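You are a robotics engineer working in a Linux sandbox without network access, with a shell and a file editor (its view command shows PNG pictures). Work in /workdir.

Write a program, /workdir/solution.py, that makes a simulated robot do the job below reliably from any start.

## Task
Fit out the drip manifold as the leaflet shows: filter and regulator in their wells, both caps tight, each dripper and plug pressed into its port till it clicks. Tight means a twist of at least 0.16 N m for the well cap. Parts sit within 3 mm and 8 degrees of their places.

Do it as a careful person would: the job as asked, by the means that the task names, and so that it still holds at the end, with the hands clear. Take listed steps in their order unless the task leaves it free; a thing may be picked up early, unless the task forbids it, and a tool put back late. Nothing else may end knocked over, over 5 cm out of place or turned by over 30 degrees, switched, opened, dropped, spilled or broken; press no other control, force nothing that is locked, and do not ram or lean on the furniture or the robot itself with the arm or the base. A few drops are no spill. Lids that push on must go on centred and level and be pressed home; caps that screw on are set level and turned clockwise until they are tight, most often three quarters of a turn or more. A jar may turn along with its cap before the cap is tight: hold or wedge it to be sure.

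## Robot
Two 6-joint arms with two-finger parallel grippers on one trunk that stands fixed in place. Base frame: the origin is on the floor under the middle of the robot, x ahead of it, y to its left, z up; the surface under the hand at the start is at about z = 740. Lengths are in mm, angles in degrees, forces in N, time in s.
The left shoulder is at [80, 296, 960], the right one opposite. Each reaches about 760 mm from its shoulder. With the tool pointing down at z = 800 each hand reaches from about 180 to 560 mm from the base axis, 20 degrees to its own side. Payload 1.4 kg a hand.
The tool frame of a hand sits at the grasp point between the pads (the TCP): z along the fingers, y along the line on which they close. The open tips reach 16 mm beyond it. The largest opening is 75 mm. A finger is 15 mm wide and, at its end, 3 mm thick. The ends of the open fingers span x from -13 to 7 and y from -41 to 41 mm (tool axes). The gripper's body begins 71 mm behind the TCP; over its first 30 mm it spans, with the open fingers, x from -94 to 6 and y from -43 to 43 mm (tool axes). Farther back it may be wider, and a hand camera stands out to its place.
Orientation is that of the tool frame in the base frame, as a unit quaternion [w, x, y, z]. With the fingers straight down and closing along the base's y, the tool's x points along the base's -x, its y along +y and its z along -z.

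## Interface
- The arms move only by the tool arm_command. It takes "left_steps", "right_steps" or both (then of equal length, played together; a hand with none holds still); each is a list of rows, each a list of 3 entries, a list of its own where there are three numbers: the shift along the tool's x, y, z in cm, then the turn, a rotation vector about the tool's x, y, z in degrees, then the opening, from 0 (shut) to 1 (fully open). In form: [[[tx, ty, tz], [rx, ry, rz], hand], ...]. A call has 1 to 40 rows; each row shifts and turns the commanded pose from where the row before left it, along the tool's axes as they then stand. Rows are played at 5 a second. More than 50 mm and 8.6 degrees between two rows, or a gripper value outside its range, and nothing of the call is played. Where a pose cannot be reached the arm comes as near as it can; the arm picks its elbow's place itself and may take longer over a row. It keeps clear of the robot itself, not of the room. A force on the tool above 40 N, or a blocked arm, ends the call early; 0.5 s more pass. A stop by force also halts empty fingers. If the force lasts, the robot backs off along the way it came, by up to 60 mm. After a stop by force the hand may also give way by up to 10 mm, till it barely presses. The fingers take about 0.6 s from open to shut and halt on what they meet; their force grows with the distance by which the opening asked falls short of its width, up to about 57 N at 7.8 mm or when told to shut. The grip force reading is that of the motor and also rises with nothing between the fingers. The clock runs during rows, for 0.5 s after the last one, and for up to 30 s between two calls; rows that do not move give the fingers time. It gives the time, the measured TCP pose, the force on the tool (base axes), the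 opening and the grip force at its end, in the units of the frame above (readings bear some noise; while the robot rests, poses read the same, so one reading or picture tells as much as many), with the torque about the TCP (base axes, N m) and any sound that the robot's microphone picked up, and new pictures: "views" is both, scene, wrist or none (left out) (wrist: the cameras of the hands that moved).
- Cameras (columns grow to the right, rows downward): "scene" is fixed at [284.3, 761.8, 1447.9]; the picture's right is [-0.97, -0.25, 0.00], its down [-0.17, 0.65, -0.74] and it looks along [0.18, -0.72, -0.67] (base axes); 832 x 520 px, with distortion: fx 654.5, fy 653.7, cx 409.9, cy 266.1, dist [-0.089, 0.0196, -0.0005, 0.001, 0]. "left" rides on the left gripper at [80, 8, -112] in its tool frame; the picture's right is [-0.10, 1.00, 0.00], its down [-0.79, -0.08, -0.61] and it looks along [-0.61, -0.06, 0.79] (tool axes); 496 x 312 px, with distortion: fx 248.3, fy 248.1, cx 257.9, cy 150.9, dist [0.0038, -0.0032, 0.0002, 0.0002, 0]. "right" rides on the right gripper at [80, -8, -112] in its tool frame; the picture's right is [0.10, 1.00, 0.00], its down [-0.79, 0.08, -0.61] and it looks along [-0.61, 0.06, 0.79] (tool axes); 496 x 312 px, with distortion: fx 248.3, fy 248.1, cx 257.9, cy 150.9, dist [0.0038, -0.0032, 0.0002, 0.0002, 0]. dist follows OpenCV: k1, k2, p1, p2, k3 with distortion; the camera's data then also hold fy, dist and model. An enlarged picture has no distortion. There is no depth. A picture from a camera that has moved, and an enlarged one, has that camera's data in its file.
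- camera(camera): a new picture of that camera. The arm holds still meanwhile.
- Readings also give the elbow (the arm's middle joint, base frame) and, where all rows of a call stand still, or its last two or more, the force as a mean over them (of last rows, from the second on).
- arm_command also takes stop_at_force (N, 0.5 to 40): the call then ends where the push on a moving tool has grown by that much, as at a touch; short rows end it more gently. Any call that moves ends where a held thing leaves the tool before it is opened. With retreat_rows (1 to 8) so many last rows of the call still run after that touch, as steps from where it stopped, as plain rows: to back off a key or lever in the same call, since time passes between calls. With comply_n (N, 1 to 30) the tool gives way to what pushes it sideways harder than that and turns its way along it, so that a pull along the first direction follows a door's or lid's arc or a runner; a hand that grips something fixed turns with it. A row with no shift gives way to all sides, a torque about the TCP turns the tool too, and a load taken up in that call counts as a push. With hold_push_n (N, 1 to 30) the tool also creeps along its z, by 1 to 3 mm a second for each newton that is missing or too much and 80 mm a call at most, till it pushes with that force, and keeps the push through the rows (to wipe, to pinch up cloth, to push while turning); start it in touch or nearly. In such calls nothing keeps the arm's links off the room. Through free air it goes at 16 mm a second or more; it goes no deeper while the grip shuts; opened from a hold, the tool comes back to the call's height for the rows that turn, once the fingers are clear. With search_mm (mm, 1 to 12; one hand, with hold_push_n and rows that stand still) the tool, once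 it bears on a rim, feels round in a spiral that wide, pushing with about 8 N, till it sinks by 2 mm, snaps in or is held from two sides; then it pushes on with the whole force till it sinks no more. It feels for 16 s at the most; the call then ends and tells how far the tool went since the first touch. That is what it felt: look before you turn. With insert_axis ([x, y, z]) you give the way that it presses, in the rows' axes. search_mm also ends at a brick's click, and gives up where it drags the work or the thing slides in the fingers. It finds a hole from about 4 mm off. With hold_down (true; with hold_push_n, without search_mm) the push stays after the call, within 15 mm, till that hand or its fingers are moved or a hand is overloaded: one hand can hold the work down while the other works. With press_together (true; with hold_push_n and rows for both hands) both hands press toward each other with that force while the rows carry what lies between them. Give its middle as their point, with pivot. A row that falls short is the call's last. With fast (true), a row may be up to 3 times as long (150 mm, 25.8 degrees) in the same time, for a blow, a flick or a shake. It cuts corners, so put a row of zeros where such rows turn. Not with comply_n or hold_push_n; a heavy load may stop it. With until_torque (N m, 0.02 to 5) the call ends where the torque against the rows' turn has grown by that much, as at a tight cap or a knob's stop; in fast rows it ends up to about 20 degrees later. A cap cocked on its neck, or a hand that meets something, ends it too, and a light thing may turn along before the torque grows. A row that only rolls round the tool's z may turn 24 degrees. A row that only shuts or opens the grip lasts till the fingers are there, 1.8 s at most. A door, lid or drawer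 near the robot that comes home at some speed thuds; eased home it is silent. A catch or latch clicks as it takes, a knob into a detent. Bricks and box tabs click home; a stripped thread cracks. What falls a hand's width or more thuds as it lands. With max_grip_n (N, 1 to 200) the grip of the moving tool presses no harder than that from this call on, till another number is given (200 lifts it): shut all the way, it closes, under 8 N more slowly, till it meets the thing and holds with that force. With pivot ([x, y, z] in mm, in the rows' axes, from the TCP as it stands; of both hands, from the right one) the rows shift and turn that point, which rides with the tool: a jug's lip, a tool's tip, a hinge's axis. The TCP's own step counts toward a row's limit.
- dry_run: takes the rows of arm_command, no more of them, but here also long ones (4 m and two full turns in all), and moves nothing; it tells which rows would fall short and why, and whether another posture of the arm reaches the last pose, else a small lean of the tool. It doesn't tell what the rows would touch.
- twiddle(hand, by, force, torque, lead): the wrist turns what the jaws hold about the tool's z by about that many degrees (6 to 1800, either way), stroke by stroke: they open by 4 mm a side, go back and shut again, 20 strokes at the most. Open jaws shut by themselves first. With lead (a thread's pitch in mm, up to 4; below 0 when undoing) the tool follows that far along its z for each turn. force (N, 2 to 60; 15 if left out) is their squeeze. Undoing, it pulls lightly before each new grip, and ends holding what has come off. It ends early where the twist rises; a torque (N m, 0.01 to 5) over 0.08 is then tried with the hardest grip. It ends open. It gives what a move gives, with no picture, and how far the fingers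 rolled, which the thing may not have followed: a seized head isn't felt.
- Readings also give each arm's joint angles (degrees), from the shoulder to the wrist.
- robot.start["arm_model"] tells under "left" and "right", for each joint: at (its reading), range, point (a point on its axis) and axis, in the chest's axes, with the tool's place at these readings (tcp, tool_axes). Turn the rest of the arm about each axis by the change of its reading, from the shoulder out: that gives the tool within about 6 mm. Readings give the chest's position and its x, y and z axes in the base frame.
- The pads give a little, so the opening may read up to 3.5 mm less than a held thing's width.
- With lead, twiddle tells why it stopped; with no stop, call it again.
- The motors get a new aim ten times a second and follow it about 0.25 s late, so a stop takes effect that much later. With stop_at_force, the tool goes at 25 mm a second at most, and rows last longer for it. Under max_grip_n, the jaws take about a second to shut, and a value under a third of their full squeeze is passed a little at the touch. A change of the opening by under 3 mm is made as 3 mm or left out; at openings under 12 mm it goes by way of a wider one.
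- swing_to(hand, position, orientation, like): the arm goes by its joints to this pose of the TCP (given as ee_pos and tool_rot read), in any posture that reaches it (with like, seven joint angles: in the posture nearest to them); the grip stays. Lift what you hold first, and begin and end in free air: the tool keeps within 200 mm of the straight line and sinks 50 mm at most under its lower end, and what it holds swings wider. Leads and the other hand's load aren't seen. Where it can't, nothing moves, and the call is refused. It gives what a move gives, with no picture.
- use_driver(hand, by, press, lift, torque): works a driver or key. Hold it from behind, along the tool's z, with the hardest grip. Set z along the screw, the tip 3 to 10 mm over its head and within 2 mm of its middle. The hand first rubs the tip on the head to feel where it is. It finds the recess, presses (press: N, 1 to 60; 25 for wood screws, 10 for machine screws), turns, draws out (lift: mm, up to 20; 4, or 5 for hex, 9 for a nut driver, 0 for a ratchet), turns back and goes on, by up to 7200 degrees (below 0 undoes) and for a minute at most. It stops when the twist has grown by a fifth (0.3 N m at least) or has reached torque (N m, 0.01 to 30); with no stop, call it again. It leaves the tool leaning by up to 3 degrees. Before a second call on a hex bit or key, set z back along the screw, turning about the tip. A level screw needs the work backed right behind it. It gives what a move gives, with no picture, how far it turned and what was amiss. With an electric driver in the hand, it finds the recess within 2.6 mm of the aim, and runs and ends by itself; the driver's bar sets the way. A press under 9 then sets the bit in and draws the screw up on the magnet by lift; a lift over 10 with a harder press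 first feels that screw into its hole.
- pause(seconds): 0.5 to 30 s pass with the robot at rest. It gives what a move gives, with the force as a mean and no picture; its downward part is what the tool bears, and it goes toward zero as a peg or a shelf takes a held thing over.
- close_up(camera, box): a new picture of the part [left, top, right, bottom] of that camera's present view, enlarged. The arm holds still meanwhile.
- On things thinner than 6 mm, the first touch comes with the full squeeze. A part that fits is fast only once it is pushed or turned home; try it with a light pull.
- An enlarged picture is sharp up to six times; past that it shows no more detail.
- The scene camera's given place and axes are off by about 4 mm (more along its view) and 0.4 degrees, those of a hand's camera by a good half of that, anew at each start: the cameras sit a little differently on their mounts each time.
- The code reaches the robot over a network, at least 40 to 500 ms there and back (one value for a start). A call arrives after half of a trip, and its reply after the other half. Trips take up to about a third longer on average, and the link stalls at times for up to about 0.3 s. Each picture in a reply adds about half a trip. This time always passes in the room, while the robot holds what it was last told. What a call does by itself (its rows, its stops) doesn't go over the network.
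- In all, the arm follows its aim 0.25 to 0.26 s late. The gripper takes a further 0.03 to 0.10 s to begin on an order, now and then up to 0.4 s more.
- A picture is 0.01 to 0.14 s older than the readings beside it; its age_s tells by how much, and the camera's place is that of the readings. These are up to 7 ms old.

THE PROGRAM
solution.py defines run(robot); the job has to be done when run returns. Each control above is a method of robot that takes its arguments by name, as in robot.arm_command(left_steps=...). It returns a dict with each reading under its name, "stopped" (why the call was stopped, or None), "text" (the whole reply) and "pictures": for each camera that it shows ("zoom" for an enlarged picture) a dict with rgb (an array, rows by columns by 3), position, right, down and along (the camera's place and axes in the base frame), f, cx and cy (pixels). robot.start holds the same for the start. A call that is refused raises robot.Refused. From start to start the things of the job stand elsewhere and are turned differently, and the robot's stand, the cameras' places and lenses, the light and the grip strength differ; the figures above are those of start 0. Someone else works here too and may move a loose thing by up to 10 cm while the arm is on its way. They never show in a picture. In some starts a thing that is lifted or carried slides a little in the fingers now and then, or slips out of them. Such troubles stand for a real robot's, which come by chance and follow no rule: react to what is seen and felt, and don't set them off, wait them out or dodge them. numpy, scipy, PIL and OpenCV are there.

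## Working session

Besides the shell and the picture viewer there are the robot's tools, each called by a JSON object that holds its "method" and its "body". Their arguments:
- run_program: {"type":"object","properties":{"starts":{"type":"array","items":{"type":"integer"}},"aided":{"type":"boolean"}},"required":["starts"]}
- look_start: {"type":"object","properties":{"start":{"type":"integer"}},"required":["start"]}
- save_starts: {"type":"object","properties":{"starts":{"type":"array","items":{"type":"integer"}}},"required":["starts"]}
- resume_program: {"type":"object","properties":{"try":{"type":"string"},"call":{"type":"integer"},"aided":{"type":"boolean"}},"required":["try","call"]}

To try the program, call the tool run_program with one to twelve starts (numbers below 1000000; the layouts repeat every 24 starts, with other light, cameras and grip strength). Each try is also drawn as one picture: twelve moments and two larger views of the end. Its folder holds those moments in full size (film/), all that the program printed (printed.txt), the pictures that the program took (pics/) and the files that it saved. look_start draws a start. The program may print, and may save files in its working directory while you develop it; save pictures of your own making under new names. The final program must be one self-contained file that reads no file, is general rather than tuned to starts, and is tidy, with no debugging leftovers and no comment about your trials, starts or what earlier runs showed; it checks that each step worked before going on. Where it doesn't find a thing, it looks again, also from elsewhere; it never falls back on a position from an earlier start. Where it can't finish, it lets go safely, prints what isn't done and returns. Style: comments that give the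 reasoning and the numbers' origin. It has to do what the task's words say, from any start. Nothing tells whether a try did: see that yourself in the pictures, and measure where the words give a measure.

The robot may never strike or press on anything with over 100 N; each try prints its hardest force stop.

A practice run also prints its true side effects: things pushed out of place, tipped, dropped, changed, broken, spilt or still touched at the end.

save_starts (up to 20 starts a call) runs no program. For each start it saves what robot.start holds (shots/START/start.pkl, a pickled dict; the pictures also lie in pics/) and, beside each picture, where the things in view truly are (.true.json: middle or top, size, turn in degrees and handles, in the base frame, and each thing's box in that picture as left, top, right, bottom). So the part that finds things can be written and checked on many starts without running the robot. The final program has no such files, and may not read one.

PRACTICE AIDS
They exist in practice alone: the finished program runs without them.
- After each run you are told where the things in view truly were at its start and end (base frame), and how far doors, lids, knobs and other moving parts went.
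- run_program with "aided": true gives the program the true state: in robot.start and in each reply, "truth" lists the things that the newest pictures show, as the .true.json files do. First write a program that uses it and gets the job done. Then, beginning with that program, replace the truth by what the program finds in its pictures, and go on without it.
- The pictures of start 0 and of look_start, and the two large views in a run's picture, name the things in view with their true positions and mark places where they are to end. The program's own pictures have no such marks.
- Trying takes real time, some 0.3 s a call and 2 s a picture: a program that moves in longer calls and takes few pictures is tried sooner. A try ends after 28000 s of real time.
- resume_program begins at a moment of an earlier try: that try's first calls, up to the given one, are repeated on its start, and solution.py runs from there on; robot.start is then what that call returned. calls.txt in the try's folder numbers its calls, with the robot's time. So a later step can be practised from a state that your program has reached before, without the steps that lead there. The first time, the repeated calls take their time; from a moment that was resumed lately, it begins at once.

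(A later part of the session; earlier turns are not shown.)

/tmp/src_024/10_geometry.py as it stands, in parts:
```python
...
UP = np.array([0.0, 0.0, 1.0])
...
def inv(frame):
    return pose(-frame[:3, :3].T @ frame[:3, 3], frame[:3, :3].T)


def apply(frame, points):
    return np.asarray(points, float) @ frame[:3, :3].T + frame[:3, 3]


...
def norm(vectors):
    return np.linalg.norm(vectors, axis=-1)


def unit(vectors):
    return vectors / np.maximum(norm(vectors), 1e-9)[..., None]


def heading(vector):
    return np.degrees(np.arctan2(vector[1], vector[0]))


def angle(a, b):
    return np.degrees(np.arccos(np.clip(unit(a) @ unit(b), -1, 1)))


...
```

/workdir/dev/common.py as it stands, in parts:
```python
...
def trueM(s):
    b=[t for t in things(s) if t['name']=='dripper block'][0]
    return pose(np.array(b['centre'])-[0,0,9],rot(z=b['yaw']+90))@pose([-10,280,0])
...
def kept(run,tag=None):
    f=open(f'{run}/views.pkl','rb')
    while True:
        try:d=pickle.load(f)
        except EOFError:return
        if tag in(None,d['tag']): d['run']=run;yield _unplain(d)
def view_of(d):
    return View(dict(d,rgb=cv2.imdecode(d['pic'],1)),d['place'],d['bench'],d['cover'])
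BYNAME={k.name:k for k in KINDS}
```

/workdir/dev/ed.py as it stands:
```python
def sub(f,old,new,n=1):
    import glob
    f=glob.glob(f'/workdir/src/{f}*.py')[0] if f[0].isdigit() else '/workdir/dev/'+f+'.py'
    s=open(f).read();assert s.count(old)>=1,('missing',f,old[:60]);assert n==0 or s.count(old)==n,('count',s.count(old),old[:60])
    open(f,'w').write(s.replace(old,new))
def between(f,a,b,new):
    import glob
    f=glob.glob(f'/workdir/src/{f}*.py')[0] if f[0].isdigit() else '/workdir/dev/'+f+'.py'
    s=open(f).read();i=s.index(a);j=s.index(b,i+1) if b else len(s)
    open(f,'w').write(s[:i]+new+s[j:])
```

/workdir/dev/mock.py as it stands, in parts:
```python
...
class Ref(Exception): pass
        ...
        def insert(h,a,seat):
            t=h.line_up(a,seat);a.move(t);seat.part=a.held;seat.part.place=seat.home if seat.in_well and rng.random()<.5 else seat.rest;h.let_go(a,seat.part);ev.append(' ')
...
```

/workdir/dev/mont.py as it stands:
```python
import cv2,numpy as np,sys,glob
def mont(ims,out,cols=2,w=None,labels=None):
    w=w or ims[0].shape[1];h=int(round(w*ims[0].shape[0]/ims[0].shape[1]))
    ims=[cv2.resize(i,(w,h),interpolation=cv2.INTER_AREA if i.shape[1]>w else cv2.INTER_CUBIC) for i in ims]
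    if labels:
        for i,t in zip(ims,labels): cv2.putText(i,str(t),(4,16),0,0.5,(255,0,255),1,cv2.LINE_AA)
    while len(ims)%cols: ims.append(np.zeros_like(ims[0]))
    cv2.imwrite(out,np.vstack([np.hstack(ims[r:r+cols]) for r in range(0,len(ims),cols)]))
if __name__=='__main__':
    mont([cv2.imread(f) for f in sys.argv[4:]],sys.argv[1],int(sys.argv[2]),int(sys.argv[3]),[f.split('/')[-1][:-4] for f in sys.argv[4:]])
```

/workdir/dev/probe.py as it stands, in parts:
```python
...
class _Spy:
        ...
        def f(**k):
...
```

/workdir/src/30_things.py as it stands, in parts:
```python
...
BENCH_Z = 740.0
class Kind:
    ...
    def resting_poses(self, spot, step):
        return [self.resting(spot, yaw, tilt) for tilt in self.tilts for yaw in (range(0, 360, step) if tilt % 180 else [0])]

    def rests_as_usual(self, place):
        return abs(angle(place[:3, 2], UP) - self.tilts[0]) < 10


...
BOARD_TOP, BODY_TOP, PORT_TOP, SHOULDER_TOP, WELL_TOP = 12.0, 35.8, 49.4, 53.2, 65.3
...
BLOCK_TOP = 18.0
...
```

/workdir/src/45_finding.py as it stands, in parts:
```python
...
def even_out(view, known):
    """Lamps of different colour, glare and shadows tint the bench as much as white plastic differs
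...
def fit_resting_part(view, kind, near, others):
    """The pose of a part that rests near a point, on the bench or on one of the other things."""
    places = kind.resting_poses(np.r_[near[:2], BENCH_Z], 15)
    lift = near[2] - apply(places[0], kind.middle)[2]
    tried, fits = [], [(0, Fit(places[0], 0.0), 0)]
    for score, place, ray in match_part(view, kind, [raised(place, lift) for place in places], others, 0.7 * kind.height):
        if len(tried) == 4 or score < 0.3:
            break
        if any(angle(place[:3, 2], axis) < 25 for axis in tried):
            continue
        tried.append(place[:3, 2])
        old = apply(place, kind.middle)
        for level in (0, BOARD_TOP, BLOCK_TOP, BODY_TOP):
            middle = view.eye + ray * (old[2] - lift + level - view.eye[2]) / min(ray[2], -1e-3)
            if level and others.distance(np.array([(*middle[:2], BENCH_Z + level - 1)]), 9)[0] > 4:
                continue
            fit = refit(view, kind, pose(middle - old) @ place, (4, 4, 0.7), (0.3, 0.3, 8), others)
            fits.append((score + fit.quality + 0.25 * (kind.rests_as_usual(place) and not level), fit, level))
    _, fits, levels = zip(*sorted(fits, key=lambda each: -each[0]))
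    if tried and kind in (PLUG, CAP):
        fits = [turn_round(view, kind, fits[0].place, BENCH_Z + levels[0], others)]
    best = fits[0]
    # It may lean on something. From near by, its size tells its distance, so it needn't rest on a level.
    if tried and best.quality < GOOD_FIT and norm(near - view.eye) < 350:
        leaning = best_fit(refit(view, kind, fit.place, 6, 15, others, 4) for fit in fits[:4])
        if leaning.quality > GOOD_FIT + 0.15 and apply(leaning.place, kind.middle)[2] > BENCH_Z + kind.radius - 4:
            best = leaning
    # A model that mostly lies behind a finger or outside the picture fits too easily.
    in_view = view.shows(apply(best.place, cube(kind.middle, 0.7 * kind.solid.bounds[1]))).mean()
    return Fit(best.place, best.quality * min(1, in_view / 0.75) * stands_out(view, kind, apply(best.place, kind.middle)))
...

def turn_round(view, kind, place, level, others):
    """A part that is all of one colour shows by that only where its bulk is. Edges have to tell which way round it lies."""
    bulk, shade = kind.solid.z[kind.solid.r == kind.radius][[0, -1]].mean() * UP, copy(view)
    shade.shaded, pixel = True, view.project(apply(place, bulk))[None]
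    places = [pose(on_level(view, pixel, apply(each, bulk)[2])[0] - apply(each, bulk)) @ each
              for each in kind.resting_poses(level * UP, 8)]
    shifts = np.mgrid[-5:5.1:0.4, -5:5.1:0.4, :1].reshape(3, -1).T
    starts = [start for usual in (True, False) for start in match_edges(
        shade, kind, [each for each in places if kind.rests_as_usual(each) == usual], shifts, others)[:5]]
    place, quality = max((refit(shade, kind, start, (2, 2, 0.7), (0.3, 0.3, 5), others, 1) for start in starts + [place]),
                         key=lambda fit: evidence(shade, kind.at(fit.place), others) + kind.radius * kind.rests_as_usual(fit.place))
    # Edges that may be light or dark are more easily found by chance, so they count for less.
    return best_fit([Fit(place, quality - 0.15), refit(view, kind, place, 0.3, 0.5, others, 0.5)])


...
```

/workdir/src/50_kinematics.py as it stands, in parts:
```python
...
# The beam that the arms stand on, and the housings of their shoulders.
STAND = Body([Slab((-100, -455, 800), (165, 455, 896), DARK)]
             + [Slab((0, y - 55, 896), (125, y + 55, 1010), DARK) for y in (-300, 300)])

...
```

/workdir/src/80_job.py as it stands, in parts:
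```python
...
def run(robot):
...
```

View /workdir/v/b.jpg

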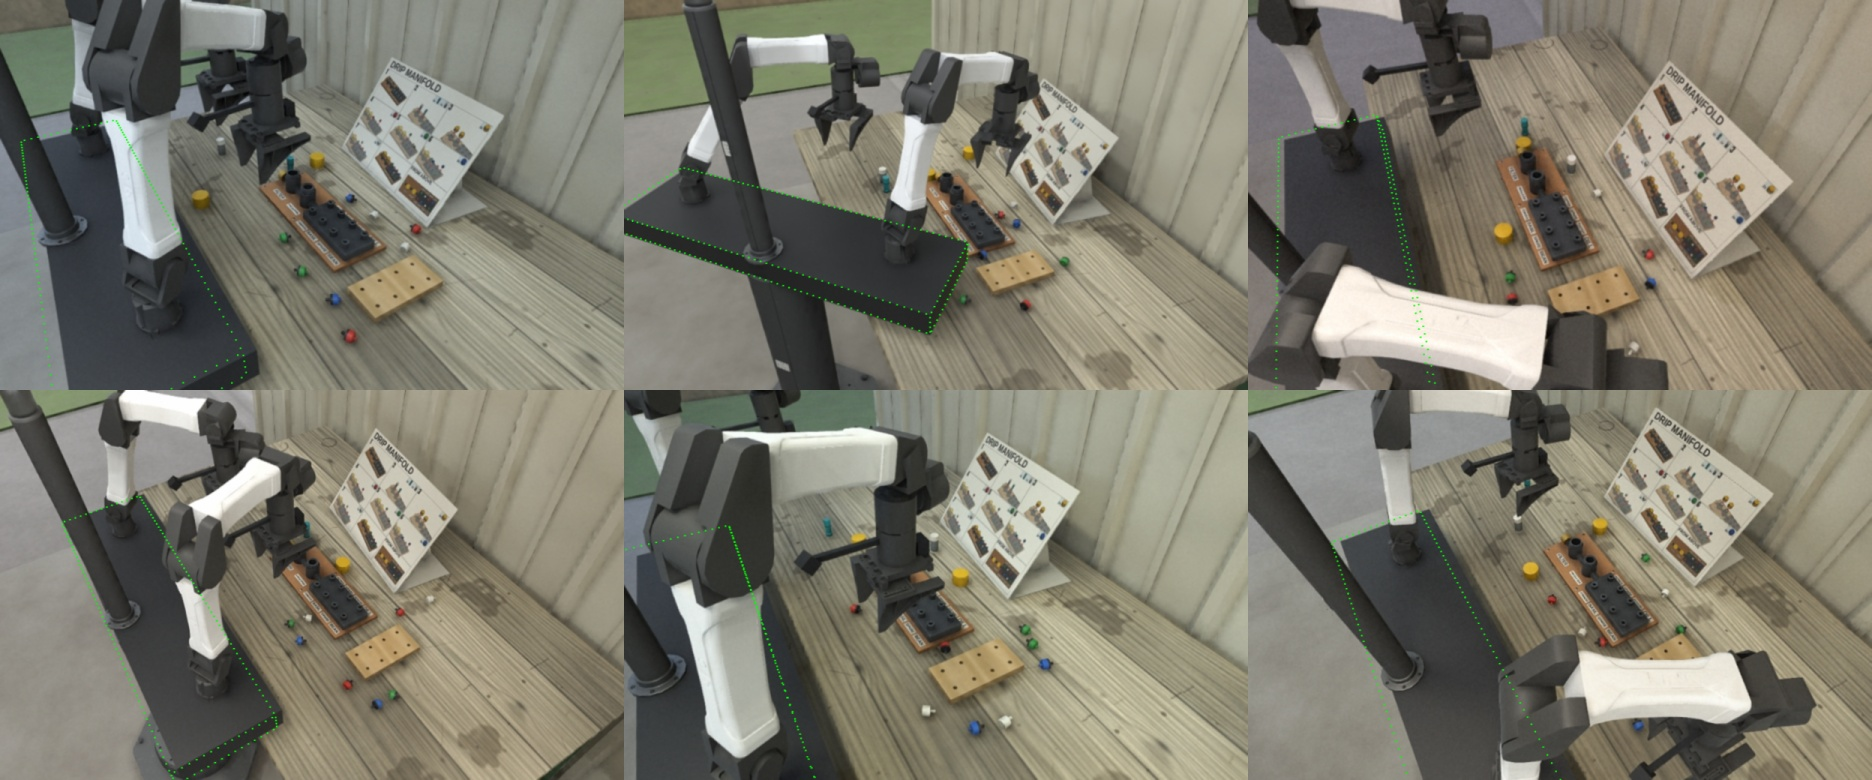

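```bash
cd /workdir; export OMP_NUM_THREADS=1 OPENBLAS_NUM_THREADS=1; cat > dev/n5.py <<'EOF'
# near, grazing rest views: error against truth
from common import *
from multiprocessing import Pool
KEY={'red dripper':'red dripper','green dripper':'green dripper','blue dripper':'blue dripper','plug':'blanking plug','filter':'mesh filter','regulator':'pressure regulator','cap':'well cap'}
def one(run):
    out=[];s=int(run.split('start')[1]);last=None
    for d in kept(run,'rest'):
        r=d['near']-d['place'][:3,3]
        if not d.get('truth') or norm(r)>250 or unit(r)[2]<-.62 or last==tuple(r): continue
        last=tuple(r);M=[p for sd,p in d['others'].pieces if isinstance(sd,Lathe)][0];M=[p for sd,p in d['others'].pieces if abs(p[2,3]-740)<.01][0];W=M@inv(trueM(s));W[2,3]=0
        T=[t for t in d['truth'] if t['name']==KEY[d['kind']] and norm(apply(W,t['centre'])-d['near'])<25]
        if not T: continue
        k=BYNAME[d['kind']];v=even_out(view_of(d),d['others']);t0=time.time();f=fit_resting_part(v,k,d['near'],d['others'])
        e=apply(f.place,k.middle)-apply(W,T[0]['centre']);dy=(heading(f.place[:,2])-T[0]['yaw']+45)%90-45 if T[0]['tilt']==90 else 0
        out.append((run[-11:],d['n'],d['kind'],unit(r)[2],f.quality,e,dy,time.time()-t0))
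    return out
R=sum(Pool(2).map(one,sorted(glob.glob('/workdir/runs/02[5-9]_start*'))),[])
for k in('plug','dripper','filter','cap','reg'):
    S=[r for r in R if k in r[2]]
    if S: print(k,len(S),'q %.2f exy %.1f ez %.1f dy %.1f t %.1f'%tuple(np.mean([(r[4],norm(r[5][:2]),abs(r[5][2]),abs(r[6]),r[7]) for r in S],0)))
for r in R:
    if r[4]<.45 or norm(r[5][:2])>5: print(*r[:3],'%.2f q %.2f'%r[3:5],r[5].round(1),'%.0f'%r[6])
EOF
cd dev; python n5.py; cd ..; cat > /tmp/e.py <<'EOF'
import sys;sys.path.insert(0,'dev')
from ed import *
sub('50',"(-100, -455, 800), (165, 455, 896)","(-80, -433, 788), (163, 433, 855)")
sub('50',"(0, y - 55, 896)","(0, y - 55, 855)")
sub('45',"""        for level in (0, BOARD_TOP, BLOCK_TOP, BODY_TOP):
""","""        for level in (*errors, BOARD_TOP, BLOCK_TOP, BODY_TOP):
""")
sub('45',"""            if level and others""","""            if level not in errors and others""")
sub('45',"0.25 * (kind.rests_as_usual(place) and not level), fit, level))","0.25 * kind.rests_as_usual(place) - min(abs(level) / 50, 0.25), fit, level))")
sub('45',"""    tried, fits = [], [(0,""","""    # Seen at a grazing angle, a small error in the camera's height makes a large one in distance and size.
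    errors = (0, -2, 2, -4, 4) if norm(near - view.eye) < 250 and angle(view.eye - near, UP) > 50 else (0,)
    tried, fits = [], [(0,""")
sub('45',"""        fits = [turn_round(view, kind, fits[0].place, BENCH_Z + levels[0], others)]
""","""        fits = [turn_round(view, kind, fits[0].place, errors if levels[0] in errors else levels[:1], others)]
""")
sub('45',"def turn_round(view, kind, place, level, others)","def turn_round(view, kind, place, levels, others)")
sub('45',"for each in kind.resting_poses(level * UP, 8)]","for level in levels for each in kind.resting_poses((BENCH_Z + level) * UP, 8)]")
EOF
python /tmp/e.py; cd dev; echo; python n5.py;  sed -n '/^def match_edges/,/^def /p' ../src/45_finding.py
```

```text
plug 3 q 0.31 exy 34.7 ez 0.2 dy 8.0 t 1.1
dripper 5 q 0.75 exy 29.9 ez 0.4 dy 1.6 t 0.5
025_start11 27 plug -0.36 q 0.19 [22.5 51.7 -0.1] 9
025_start11 31 plug -0.53 q 0.00 [  9.5 -10.5   0. ] -13
/025_start9 103 green dripper -0.58 q 0.90 [27.1 20.6  0. ] -1
026_start48 108 green dripper -0.44 q 0.88 [25.2 20.4 -0.8] 1
027_start73 157 plug -0.61 q 0.74 [26.  21.1 -0.5] 2
027_start75 105 green dripper -0.42 q 0.24 [23.4 12.6  0.2] 3
027_start78 87 green dripper -0.39 q 0.85 [ 12.  -21.2  -0.6] -3
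027_start78 89 green dripper -0.39 q 0.90 [25.2 19.7  0.4] -0

plug 3 q 0.33 exy 32.8 ez 1.5 dy 7.1 t 3.0
dripper 5 q 0.89 exy 30.7 ez 1.1 dy 1.0 t 0.9
025_start11 27 plug -0.36 q 0.26 [22.6 45.4  4. ] 7
025_start11 31 plug -0.53 q 0.00 [  9.5 -10.5   0. ] -13
/025_start9 103 green dripper -0.58 q 0.90 [27.1 20.6  0. ] -1
026_start48 108 green dripper -0.44 q 0.88 [25.2 20.4 -0.8] 1
027_start73 157 plug -0.61 q 0.74 [26.  21.1 -0.5] 2
027_start75 105 green dripper -0.42 q 0.90 [24.7 18.6 -3.8] 0
027_start78 87 green dripper -0.39 q 0.85 [ 12.  -21.2  -0.6] -3
027_start78 89 green dripper -0.39 q 0.90 [25.2 19.7  0.4] -0
def match_edges(view, kind, places, shifts, others):
    """Give each of some poses of a part that shift with which its edges lie best on the picture's. Best first."""
    maps, found = edge_maps(view), []
    for place in places:
        points, tangents, change = edge_model(view, kind.at(place), others, 1.2)
        normals = edge_normals(view, points, tangents)[1]
        ways = np.round(np.degrees(np.arctan2(normals[:, 1], normals[:, 0])) / 15).astype(int) % 12
        at = np.clip(view.project(points + shifts[:, None]) + 0.5, 0, view.size - 1).astype(int)
        scores = (maps[ways, at[..., 1], at[..., 0]] - np.where(norm(change) < 0.3, 0.15, 0.3)).sum(1)
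        found.append((scores.max(), pose(shifts[scores.argmax()]) @ place))
    return [place for _, place in sorted(found, key=lambda pair: -pair[0])]


def fit_resting_part(view, kind, near, others):
```

```bash
cd /workdir; wc -l src/*.py; ls runs | tail -15
```

```text
    93 src/10_geometry.py
   194 src/20_solids.py
   122 src/30_things.py
   197 src/40_vision.py
   173 src/45_finding.py
   117 src/50_kinematics.py
   235 src/55_arm.py
   104 src/60_workplace.py
   300 src/65_eyes.py
   158 src/70_plan.py
   263 src/75_hands.py
   163 src/80_job.py
  2119 total
026_start55
026_start61
026_start66
026_start69
026_start70
027_start50
027_start61
027_start70
027_start73
027_start75
027_start77
027_start78
027_start80
027_start82
027_start84
```

```bash
cd /workdir; cat src/75_hands.py
```

```text
# --------------------------------------------------------------------------------------
# The hands' work. Each step checks its own outcome and raises a Setback where it failed.
# --------------------------------------------------------------------------------------

# Where to try for a port, in mm from where it is seen: away from the camera, which is the unsure
# direction, and across. The port's chamfer takes a barb from 2 mm off.
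SEARCH = [(0, 0), (0, 0), (2, 0), (-2, 0), (0, 0), (0, 1.7), (0, -1.7), (4, 0), (-4, 0), (2, 1.7), (-2, -1.7), (2, -1.7), (-2, 1.7)]
THREAD_PITCH, THREAD_LENGTH = 3.0, 9.0      # mm, from how a cap sinks as it is turned
ROUND_CAP = 62.0                            # an opening that clears a cap by 10 mm a side
# 0.16 N m are asked for. The rest covers the wrist's friction, which wavers by 0.1 N m; the pads slip at 0.9.
TIGHT = 0.45


class Hands:
    def __init__(self, place, eyes):
        self.place, self.eyes = place, eyes

    def come_over(self, arm, tool, height=HOVER):
        arm.local = np.eye(4)
        self.place.travel(arm, arm.solve(raised(tool, height))[0])

    def close_round(self, arm, tool, force=200):
        """Down over a part, with a halt above it to line up, and shut: gently first, so that it isn't flicked away."""
        if arm.tool[2, 3] > tool[2, 3] + 25:
            arm.move(raised(tool, 22), 8)
            arm.settle(raised(tool, 22), 2.0)
        arm.move(tool, 5)
        arm.settle(tool, 1.3)
        arm.set_fingers(0, min(force, 25))
        arm.set_fingers(0, force)

    def let_go(self, arm, part):
        """Unwind the joints first, or the hand would spring when the fingers open. It still veers
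        by some millimetres as the joints come unstuck, so it opens as far as there is room."""
        arm.follow([arm.joints] * 2, touching=True)
        arm.held = None
        widths = np.minimum(arm.width + np.array([40, 30, 20, 12]), 75)
        room = self.place.room(arm, np.array([raised(arm.tool, 3)] * 4), widths, [part], 6)
        arm.set_fingers(widths[room >= room[-1] - 0.5][0] if room[-1] > 0 else widths[-1])
        arm.rise()
        arm.reset_aim()

    def pick_up(self, part, hold):
        arm = hold.arm
        arm.opening = hold.opening
        self.come_over(arm, hold.tool)
        # Close to the board, what counts is the place of the part and the fingers against the board's.
        if Body(MANIFOLD, self.place.manifold).distance(part.middle[None], 99)[0] < 30:
            self.eyes.correct_near(arm, part.middle)
        tool = self.eyes.look_again(arm, part) @ hold.tool
        change, room = inv(hold.tool) @ tool, self.place.room(arm, np.array([tool, raised(tool, 22)]), hold.opening, [part])
        if norm(change[:3, 3]) > 12 or norm(rotvec(change)) > 12 or room.min() < -1.5:
            raise Setback(f"the {part.kind.name} lies otherwise than it seemed")
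        self.close_round(arm, tool, 25 if hold.grip.skew else 200)
        grip = inv(arm.tool) @ part.place
        arm.held, arm.grip = part, pose((0, hold.grip.pose[1, 3] - grip[1, 3], 0)) @ grip
        self.taken_at = arm.tool
        arm.rise()
        self.eyes.check_hold(arm)

    def hold_for(self, arm, goal):
        """How to set the held part at a goal, as it now sits in the fingers."""
        return hold_to_set(self.place, arm, arm.held, goal, Grip(1, arm.grip, arm.width + 1, None, None))

    def set_down(self, arm, goal=None):
        """Lay the held part on the bench: at a goal, else at any free place, else where it came from."""
        part, hold = arm.held, NO_HOLD if goal is None else self.hold_for(arm, goal)
        if not hold.merit:
            hold = max((self.hold_for(arm, goal) for goal in free_places(self.place, part)), key=lambda hold: hold.merit)
        tool = hold.tool if hold.merit else raised(self.taken_at, 3)
        self.come_over(arm, tool)
        arm.move(raised(tool, 8), 10)
        arm.settle(raised(tool, 8), 3.0)
        arm.move(raised(tool, -3), 4, touching=True)
        part.place = raised(tool, -3) @ arm.grip
        self.let_go(arm, part)
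        self.eyes.look_again(arm, part)

    def shift(self, plan):
        self.pick_up(plan.part, plan.take)
        self.set_down(plan.take.arm, plan.goal)

    def rake(self, stroke):
        """Reach over a part with shut fingers, bear on it lightly and draw it along."""
        arm, part = stroke.arm, stroke.part
        arm.opening = RAKE_OPENING
        self.come_over(arm, stroke.start)
        part_was = part.middle
        self.eyes.look_again(arm, part)
        if norm(part.middle - part_was) > 12:
            raise Setback(f"the {part.kind.name} lies otherwise than it seemed")
        start, end = (pose(part.middle - part_was) @ tool for tool in (stroke.start, stroke.end))
        arm.move(raised(start, 15), 8)
        arm.settle(raised(start, 15), 2.0)
        arm.move(start, 4, touching=True)
        arm.move(end, 4, touching=True)
        part.place = blend(start, end, 0.5) @ inv(start) @ part.place      # it rolls or slips under the fingers
        arm.rise()
        self.eyes.look_again(arm, part)

    def line_up(self, arm, seat):
        """Bring the held part 10 mm above a seat's mouth and measure both with the same camera.
        Gives the tool pose at which the part is in the seat."""
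        for _ in range(3):
            hold = self.hold_for(arm, seat.rest)
            if not hold.merit:
                break
            self.come_over(arm, hold.tool, seat.depth + 30)
            arm.move(raised(hold.tool, seat.depth + 10), 8)
            seen = self.eyes.check_hold(arm)
            now = hold.tool @ arm.grip
            if seen and angle(now[:3, 2], UP) < 3:
                self.eyes.correct_near(arm, seat.mouth)
                return pose(seat.rest[:3, 3] - now[:3, 3]) @ about(now[:3, 3], align(now[:3, 2], UP)) @ hold.tool
        raise Setback(f"the {arm.held.kind.name} sits badly in the fingers")

    def insert(self, arm, seat):
        """Set the held part into its seat with a light hand, and let go once it is seen to be caught there."""
        def sunk():
            return seat.mouth[2] - (arm.tool @ arm.grip)[2, 3]

        clicks = arm.clicks
        for i, offset in enumerate(SEARCH):
            if i % 4 == 0:
                tool = self.line_up(arm, seat)
            aside = rot(z=heading(seat.mouth - (tool @ arm.mount)[:3, 3])) @ (*offset, 0)
            hover = arm.tool_at(arm.solve(pose(aside + seat.depth * UP) @ tool)[0] - 3 * arm.sinking)
            arm.move(hover, 8)
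            arm.settle(hover, 0.8, arm.grip[:3, 3])
            arm.follow([arm.joints + (more - sunk()) * arm.sinking for more in (0, 2, 4)], push=1.5)
            # A cap sinks too little for its entry to be felt.
            if sunk() > 3 or seat.kind is CAP:
                for push in (3, 6):
                    if sunk() < seat.depth - 1:
                        arm.move(pose(aside) @ tool, 5, push=push)
                # The links bend and the part may slide, so only a look tells how deep it is.
                arm.follow([arm.joints], push=1.5)
                self.eyes.check_hold(arm)
                self.eyes.correct_near(arm, seat.mouth)
                if sunk() > seat.catch:
                    seat.part, seat.fast = arm.held, seat.clicks and arm.clicks > clicks
                    seat.part.place = raised(seat.rest, seat.depth - sunk())
                    return self.let_go(arm, seat.part)
                arm.move(raised(arm.tool, sunk() + 20), 8, touching=True)
                tool = self.line_up(arm, seat)
        raise Setback(f"the {seat.kind.name} doesn't go in")

    def confirm(self, arm, seat):
        if not self.eyes.sits_right(arm, seat):
            raise Setback(f"the {seat.kind.name} doesn't seem to sit right")

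    def press(self, seat):
        """Press a part home with the shut fingertips, on a dripper to both sides of its nozzle. At a lean of
        12 degrees the wrist is right above them and doesn't give way."""
        solid, tips = seat.kind.solid, (5, 0, 16)
        face = solid.z[solid.r > 0.75 * seat.kind.radius].max()
        ways = [Grip(1 - abs(lean - 12) / 50, pose(tips, pointing(0, lean).T) @ pose(-(face + 2.5) * UP), 2, lean, 0)
                for lean in range(6, 37, 6)]
        hold = best_take(self.place, seat.part, seat.home, dict.fromkeys(self.place.arms, ways))
        if not hold.merit:
            raise Setback(f"no hand gets above the {seat.kind.name}")
        arm, clicks = hold.arm, hold.arm.clicks
        arm.opening = 40
        self.come_over(arm, raised(hold.tool, seat.height))
        self.confirm(arm, seat)
        arm.opening = hold.opening
        self.close_round(arm, raised(hold.tool, seat.height), 15)
        home = raised(arm.tool, hold.tool[2, 3] - arm.tool[2, 3] - 2.5)
        # Touch first: in the air, winding up the wrist would swing the tips aside.
        arm.follow([arm.joints + more * arm.sinking for more in (2, 4)], push=2)
        try:
            # A fit takes up to 25 N. At a reading of 40 N the robot would back off.
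            for push in range(6, 39 if seat.clicks else 27, 4):
                if arm.clicks > clicks or arm.tool[2, 3] < home[2, 3] - 12 or norm(arm.reply[arm.side + "_force"]) > 33:
                    break
                arm.move(raised(home, min(0, arm.tool[2, 3] - home[2, 3] - 1)), 5, push=push)
        finally:
            seat.fast = seat.clicks and arm.clicks > clicks
        self.let_go(arm, seat.part)
        self.confirm(arm, seat)
        # A part that stays silent under the full push was home already if it is seen that low; else it stands 1 mm higher.
        if seat.clicks and not seat.fast and seat.height > 0.4:
            raise Setback(f"the {seat.kind.name} didn't click")
        seat.fast = seat.clicks

    def plan_stroke(self, seat):
        """The arm and its poses, 3 degrees apart, for the longest clockwise stroke round a cap.
        At a lean of 15 degrees the wrist is right above the cap and hardly moves."""
        strokes = []
        for arm in self.place.arms:
            for lean in range(10, 41, 5):
                tools = np.array([pose(seat.home[:3, 3] + 22 * UP, pointing(-turn, lean)) for turn in range(0, 720, 3)])
                joints, spare = arm.solve(tools)
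                clear = (self.place.room(arm, tools, ROUND_CAP, [seat.part]) > 3) & (spare > 4) & (joints[:, 2] > 42)
                clear &= arm.solve(raised(tools, THREAD_LENGTH + HOVER))[1] > 0
                runs = np.split(tools, np.flatnonzero(~clear | (np.diff(joints[:, 5], prepend=0) < 0)))
                stroke = max(runs, key=len)[1:]
                strokes.append((len(stroke) * (1 - abs(lean - 15) / 50), arm, stroke))
        return max(strokes, key=lambda choice: choice[0])[1:]

    def level_cap(self, arm, seat, stroke):
        """A cap may perch on its neck's rim. Fingers that shut on it from two sides nudge it to the middle, where it drops."""
        quarter = raised(stroke[-31:], THREAD_LENGTH + 2)
        for _ in range(4):
            if self.eyes.sits_right(arm, seat):
                return
            arm.move(quarter[-1], 8)
            for way in (quarter[::-3], quarter[::3]):
                arm.follow(arm.solve(way)[0])
                self.close_round(arm, way[-1], 10)
                arm.set_fingers(ROUND_CAP)
            arm.rise()
        self.confirm(arm, seat)

    def screw(self, seat):
        """Turn a cap clockwise, stroke by stroke, till it resists."""
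        arm, stroke = self.plan_stroke(seat)
        if len(stroke) < 15:
            raise Setback("no hand can turn the cap")
        arm.opening = ROUND_CAP
        self.come_over(arm, raised(stroke[-1], THREAD_LENGTH))
        self.level_cap(arm, seat, stroke)
        height, twists = seat.height, []
        arm.move(raised(stroke[-1], height + 3), 8)
        while not seat.fast and height > -THREAD_LENGTH / 2:
            arm.set_fingers(ROUND_CAP)
            back = arm.solve(raised(stroke[::3], max(height, 0) + 2))[0][::-1]
            arm.follow(back)
            # What the wrist reads while it turns in free air is its own friction.
            arm.follow(back[-2:-1])
            twists.append(arm.reply[arm.side + "_moment"][2])
            self.close_round(arm, raised(stroke[3], max(height, 0)))
            if abs(arm.width - 2 * CAP.radius) > 5:
                break
            start, turn, twist = arm.tool, 0, 0
            while turn < 3 * (len(stroke) - 4) and not seat.fast:
                # The twist rises over the last 20 degrees, so steps of 12 can't pass it by.
                turn = min(turn + (12 if twist < 0.12 else 2), 3 * (len(stroke) - 4))
                arm.move(raised(about(seat.mouth, rot(z=-turn)) @ start, -THREAD_PITCH * turn / 360), 16, push=3)
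                twist = arm.reply[arm.side + "_moment"][2] - np.median(twists)
                seat.fast = twist > TIGHT
            height -= THREAD_PITCH * turn / 360
            arm.follow([arm.joints], touching=True)
        seat.part.place = seat.home if seat.fast else seat.rest
        self.let_go(arm, seat.part)
        if not seat.fast:
            raise Setback("a cap doesn't get tight")
        self.confirm(arm, seat)

    def recover(self):
        """After a setback: hands empty and in free air."""
        for arm in self.place.arms:
            if arm.held is None and arm.opening == 0:
                arm.set_fingers(arm.width + 12)
            if arm.stopped:
                arm.back_off()
            elif self.place.gaps(arm, arm.tool[None], arm.joints[None], np.array([arm.width]))[0] < 8:
                arm.rise()
            if arm.held is not None:
                self.eyes.check_hold(arm)
                self.set_down(arm)
```

```bash
cd /workdir; cat src/80_job.py
```

```text
# --------------------------------------------------------------------------------------
# The job.
# --------------------------------------------------------------------------------------

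# The leaflet's steps in their order. Its view from above and the labels on the board give the
# ports, which are counted from the wells.
STEPS = [(FILTER, [FILTER_WELL]), (REGULATOR, [REGULATOR_WELL]), (CAP, [FILTER_WELL, REGULATOR_WELL]),
         (RED_DRIPPER, [NEAR_PORTS[0], FAR_PORTS[2]]), (GREEN_DRIPPER, [FAR_PORTS[0], NEAR_PORTS[3]]),
         (BLUE_DRIPPER, [NEAR_PORTS[1], FAR_PORTS[3]]), (PLUG, [FAR_PORTS[1], NEAR_PORTS[2]])]


class Seat:
    """Where a part belongs: its pose when it is home, and at rest when it has only been set in. It is
    caught once its foot is some way past the mouth. A cap's way is too short to tell that for sure."""

    def __init__(self, kind, spot, manifold):
        self.kind, self.part, self.fast, self.done = kind, None, False, False
        self.in_well, self.clicks = kind in (FILTER, REGULATOR), spot in NEAR_PORTS + FAR_PORTS
        mouth, home, proud, self.catch = ((WELL_TOP, 25.5, 6.0, 7.0) if self.in_well else
                                          (PORT_TOP, 40.1, 1.2, 4.0) if self.clicks else (WELL_TOP, 54.0, THREAD_LENGTH, -0.5))
        self.home, self.rest = (manifold @ pose((*spot, height)) for height in (home, home + proud))
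        self.mouth, self.depth = apply(manifold, (*spot, mouth)), mouth - home - proud

    @property
    def height(self):
        """How far above home its part was last seen."""
        return (self.part.place - self.home)[2, 3]


class Job:
    def __init__(self, robot):
        self.place = Workplace(robot)
        self.eyes = Eyes(self.place)
        self.hands = Hands(self.place, self.eyes)
        self.troubles, self.seats = (Setback, robot.Refused), []

    def inspect(self, seat):
        """Look at a seat from up to three sides. A part that none of them shows rightly in it counts as loose again."""
        for arm in self.eyes.face(seat.mouth + 10 * UP, 220, slant=45, count=3):
            if self.eyes.sits_right(arm, seat):
                return
        part, seat.part, seat.fast, seat.done = seat.part, None, False, False
        self.eyes.lose(part, "isn't in its seat")

    def loose(self, kind):
        return [part for part in self.place.parts if part.kind is kind and all(seat.part is not part for seat in self.seats)]

    def make_handier(self, choices, least=0.0):
        """Move one of some parts, each with its grips for its seat, to where it is easier to take: by
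        carrying it or by raking it. Tells whether there was a way with more than the least merit."""
        ways = [way for part, for_seat in choices
                for way in (plan_shifting(self.place, part, for_seat), plan_raking(self.place, part))]
        way = max(ways, key=lambda way: way.merit)
        if way.merit > least:
            (self.hands.rake if isinstance(way, Stroke) else self.hands.shift)(way)
        return way.merit > least

    def gather(self):
        """Bring nearer each part that no hand would get at once the manifold is full."""
        self.eyes.seek(KINDS)
        for part in 2 * self.place.parts:       # one stroke of the rake may not be enough
            full = copy(self.place)
            full.parts = [part] + [Part(seat.kind, seat.home) for seat in self.seats
                                   if KINDS.index(seat.kind) < KINDS.index(part.kind)]
            if best_take(full, part, part.place, dict.fromkeys(full.arms, grips(part.kind))).merit < 0.3:
                seat = next(seat for seat in self.seats if seat.kind is part.kind)
                self.make_handier([(part, grips_at_seat(full, part, seat.rest))])

    def fetch(self, seats):
        """Bring a part to one of some seats, or to a place from which it can be brought there."""
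        place, kind = self.place, seats[0].kind
        self.eyes.seek([kind])
        if not self.loose(kind):
            raise Setback(f"no {kind.name} is to be seen")
        pairs = [(part, seat, grips_at_seat(place, part, seat.rest)) for part in self.loose(kind) for seat in seats]
        take, part, seat = max(((best_take(place, part, part.place, choices), part, seat) for part, seat, choices in pairs),
                               key=lambda choice: choice[0].merit)
        if take.merit < 0.35 and self.make_handier([pair[::2] for pair in pairs[::len(seats)]], take.merit):
            return
        if not take.merit:
            self.eyes.lose(part, "seems to lie where no hand gets at it")
        self.hands.pick_up(part, take)
        self.hands.insert(take.arm, seat)

    def finish(self, seat):
        """Make a part fast that has been set in. The filter and the regulator only need that where they sit tight."""
        if seat.fast or seat.in_well:
            self.inspect(seat)
        if not (seat.fast or seat.in_well and seat.height < 1.5):
            (self.hands.screw if seat.kind is CAP else self.hands.press)(seat)
        seat.done = seat.fast or seat.height < 2

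    def fill(self, seats):
        """Do one of the leaflet's steps. What was begun before a setback is first looked at afresh."""
        for seat in seats:
            if seat.part is not None and not seat.done:
                self.inspect(seat)
        for _ in range(12):     # a part takes two rounds, and one more each time it is shifted
            left = sorted((seat for seat in seats if not seat.done), key=lambda seat: seat.part is None)
            if not left:
                return
            if left[0].part is None:
                self.fetch(left)
            else:
                self.finish(left[0])
        raise Setback(f"the work on the {seats[0].kind.name} doesn't get on")

    def review(self):
        """After a pop, look over all that had clicked. What stands proud has to be pressed again."""
        if any(arm.popped for arm in self.place.arms):
            for seat in self.seats:
                if seat.clicks and seat.done:
                    self.inspect(seat)
                    seat.fast = seat.done = seat.height < 0.3
        for arm in self.place.arms:
            arm.popped = False

    def persist(self, step, *arguments):
        """Do a step, starting it afresh and in another posture after each setback, till the same one has come a sixth time."""
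        setbacks = []
        while True:
            for arm in self.place.arms:
                arm.shunned = arm.shunned[-3:] + [arm.goal] if setbacks else []
            try:
                self.hands.recover()
                return step(*arguments)
            except self.troubles as trouble:
                setbacks.append(str(trouble))
                if len(setbacks) > 16 or setbacks.count(str(trouble)) > 5:
                    raise
                print("Trying again:", trouble)

    def get_bearings(self):
        self.persist(self.eyes.find_fixtures)
        self.persist(self.eyes.survey)
        for arm in self.place.arms[::-1]:
            self.persist(self.eyes.sight_from_postures, arm)

    def do(self):
        self.get_bearings()
        self.seats = [Seat(kind, spot, self.place.manifold) for kind, spots in STEPS for spot in spots]
        with suppress(*self.troubles):
            self.persist(self.gather)
        for _ in range(3):
            for kind, _ in STEPS:
                self.persist(self.fill, [seat for seat in self.seats if seat.kind is kind])
            self.persist(self.review)

    def stand_clear(self):
        for arm in self.place.arms:
            with suppress(*self.troubles):
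                self.persist(self.place.park, arm)


def run(robot):
    job = Job(robot)
    try:
        job.do()
    except job.troubles as trouble:
        print("Giving up:", trouble)
    job.stand_clear()
    left = [seat.kind.name for seat in job.seats if not seat.done] if job.seats else ["all parts"]
    print("Not fitted: " + ", ".join(left) if left else "All parts are fitted.")
```

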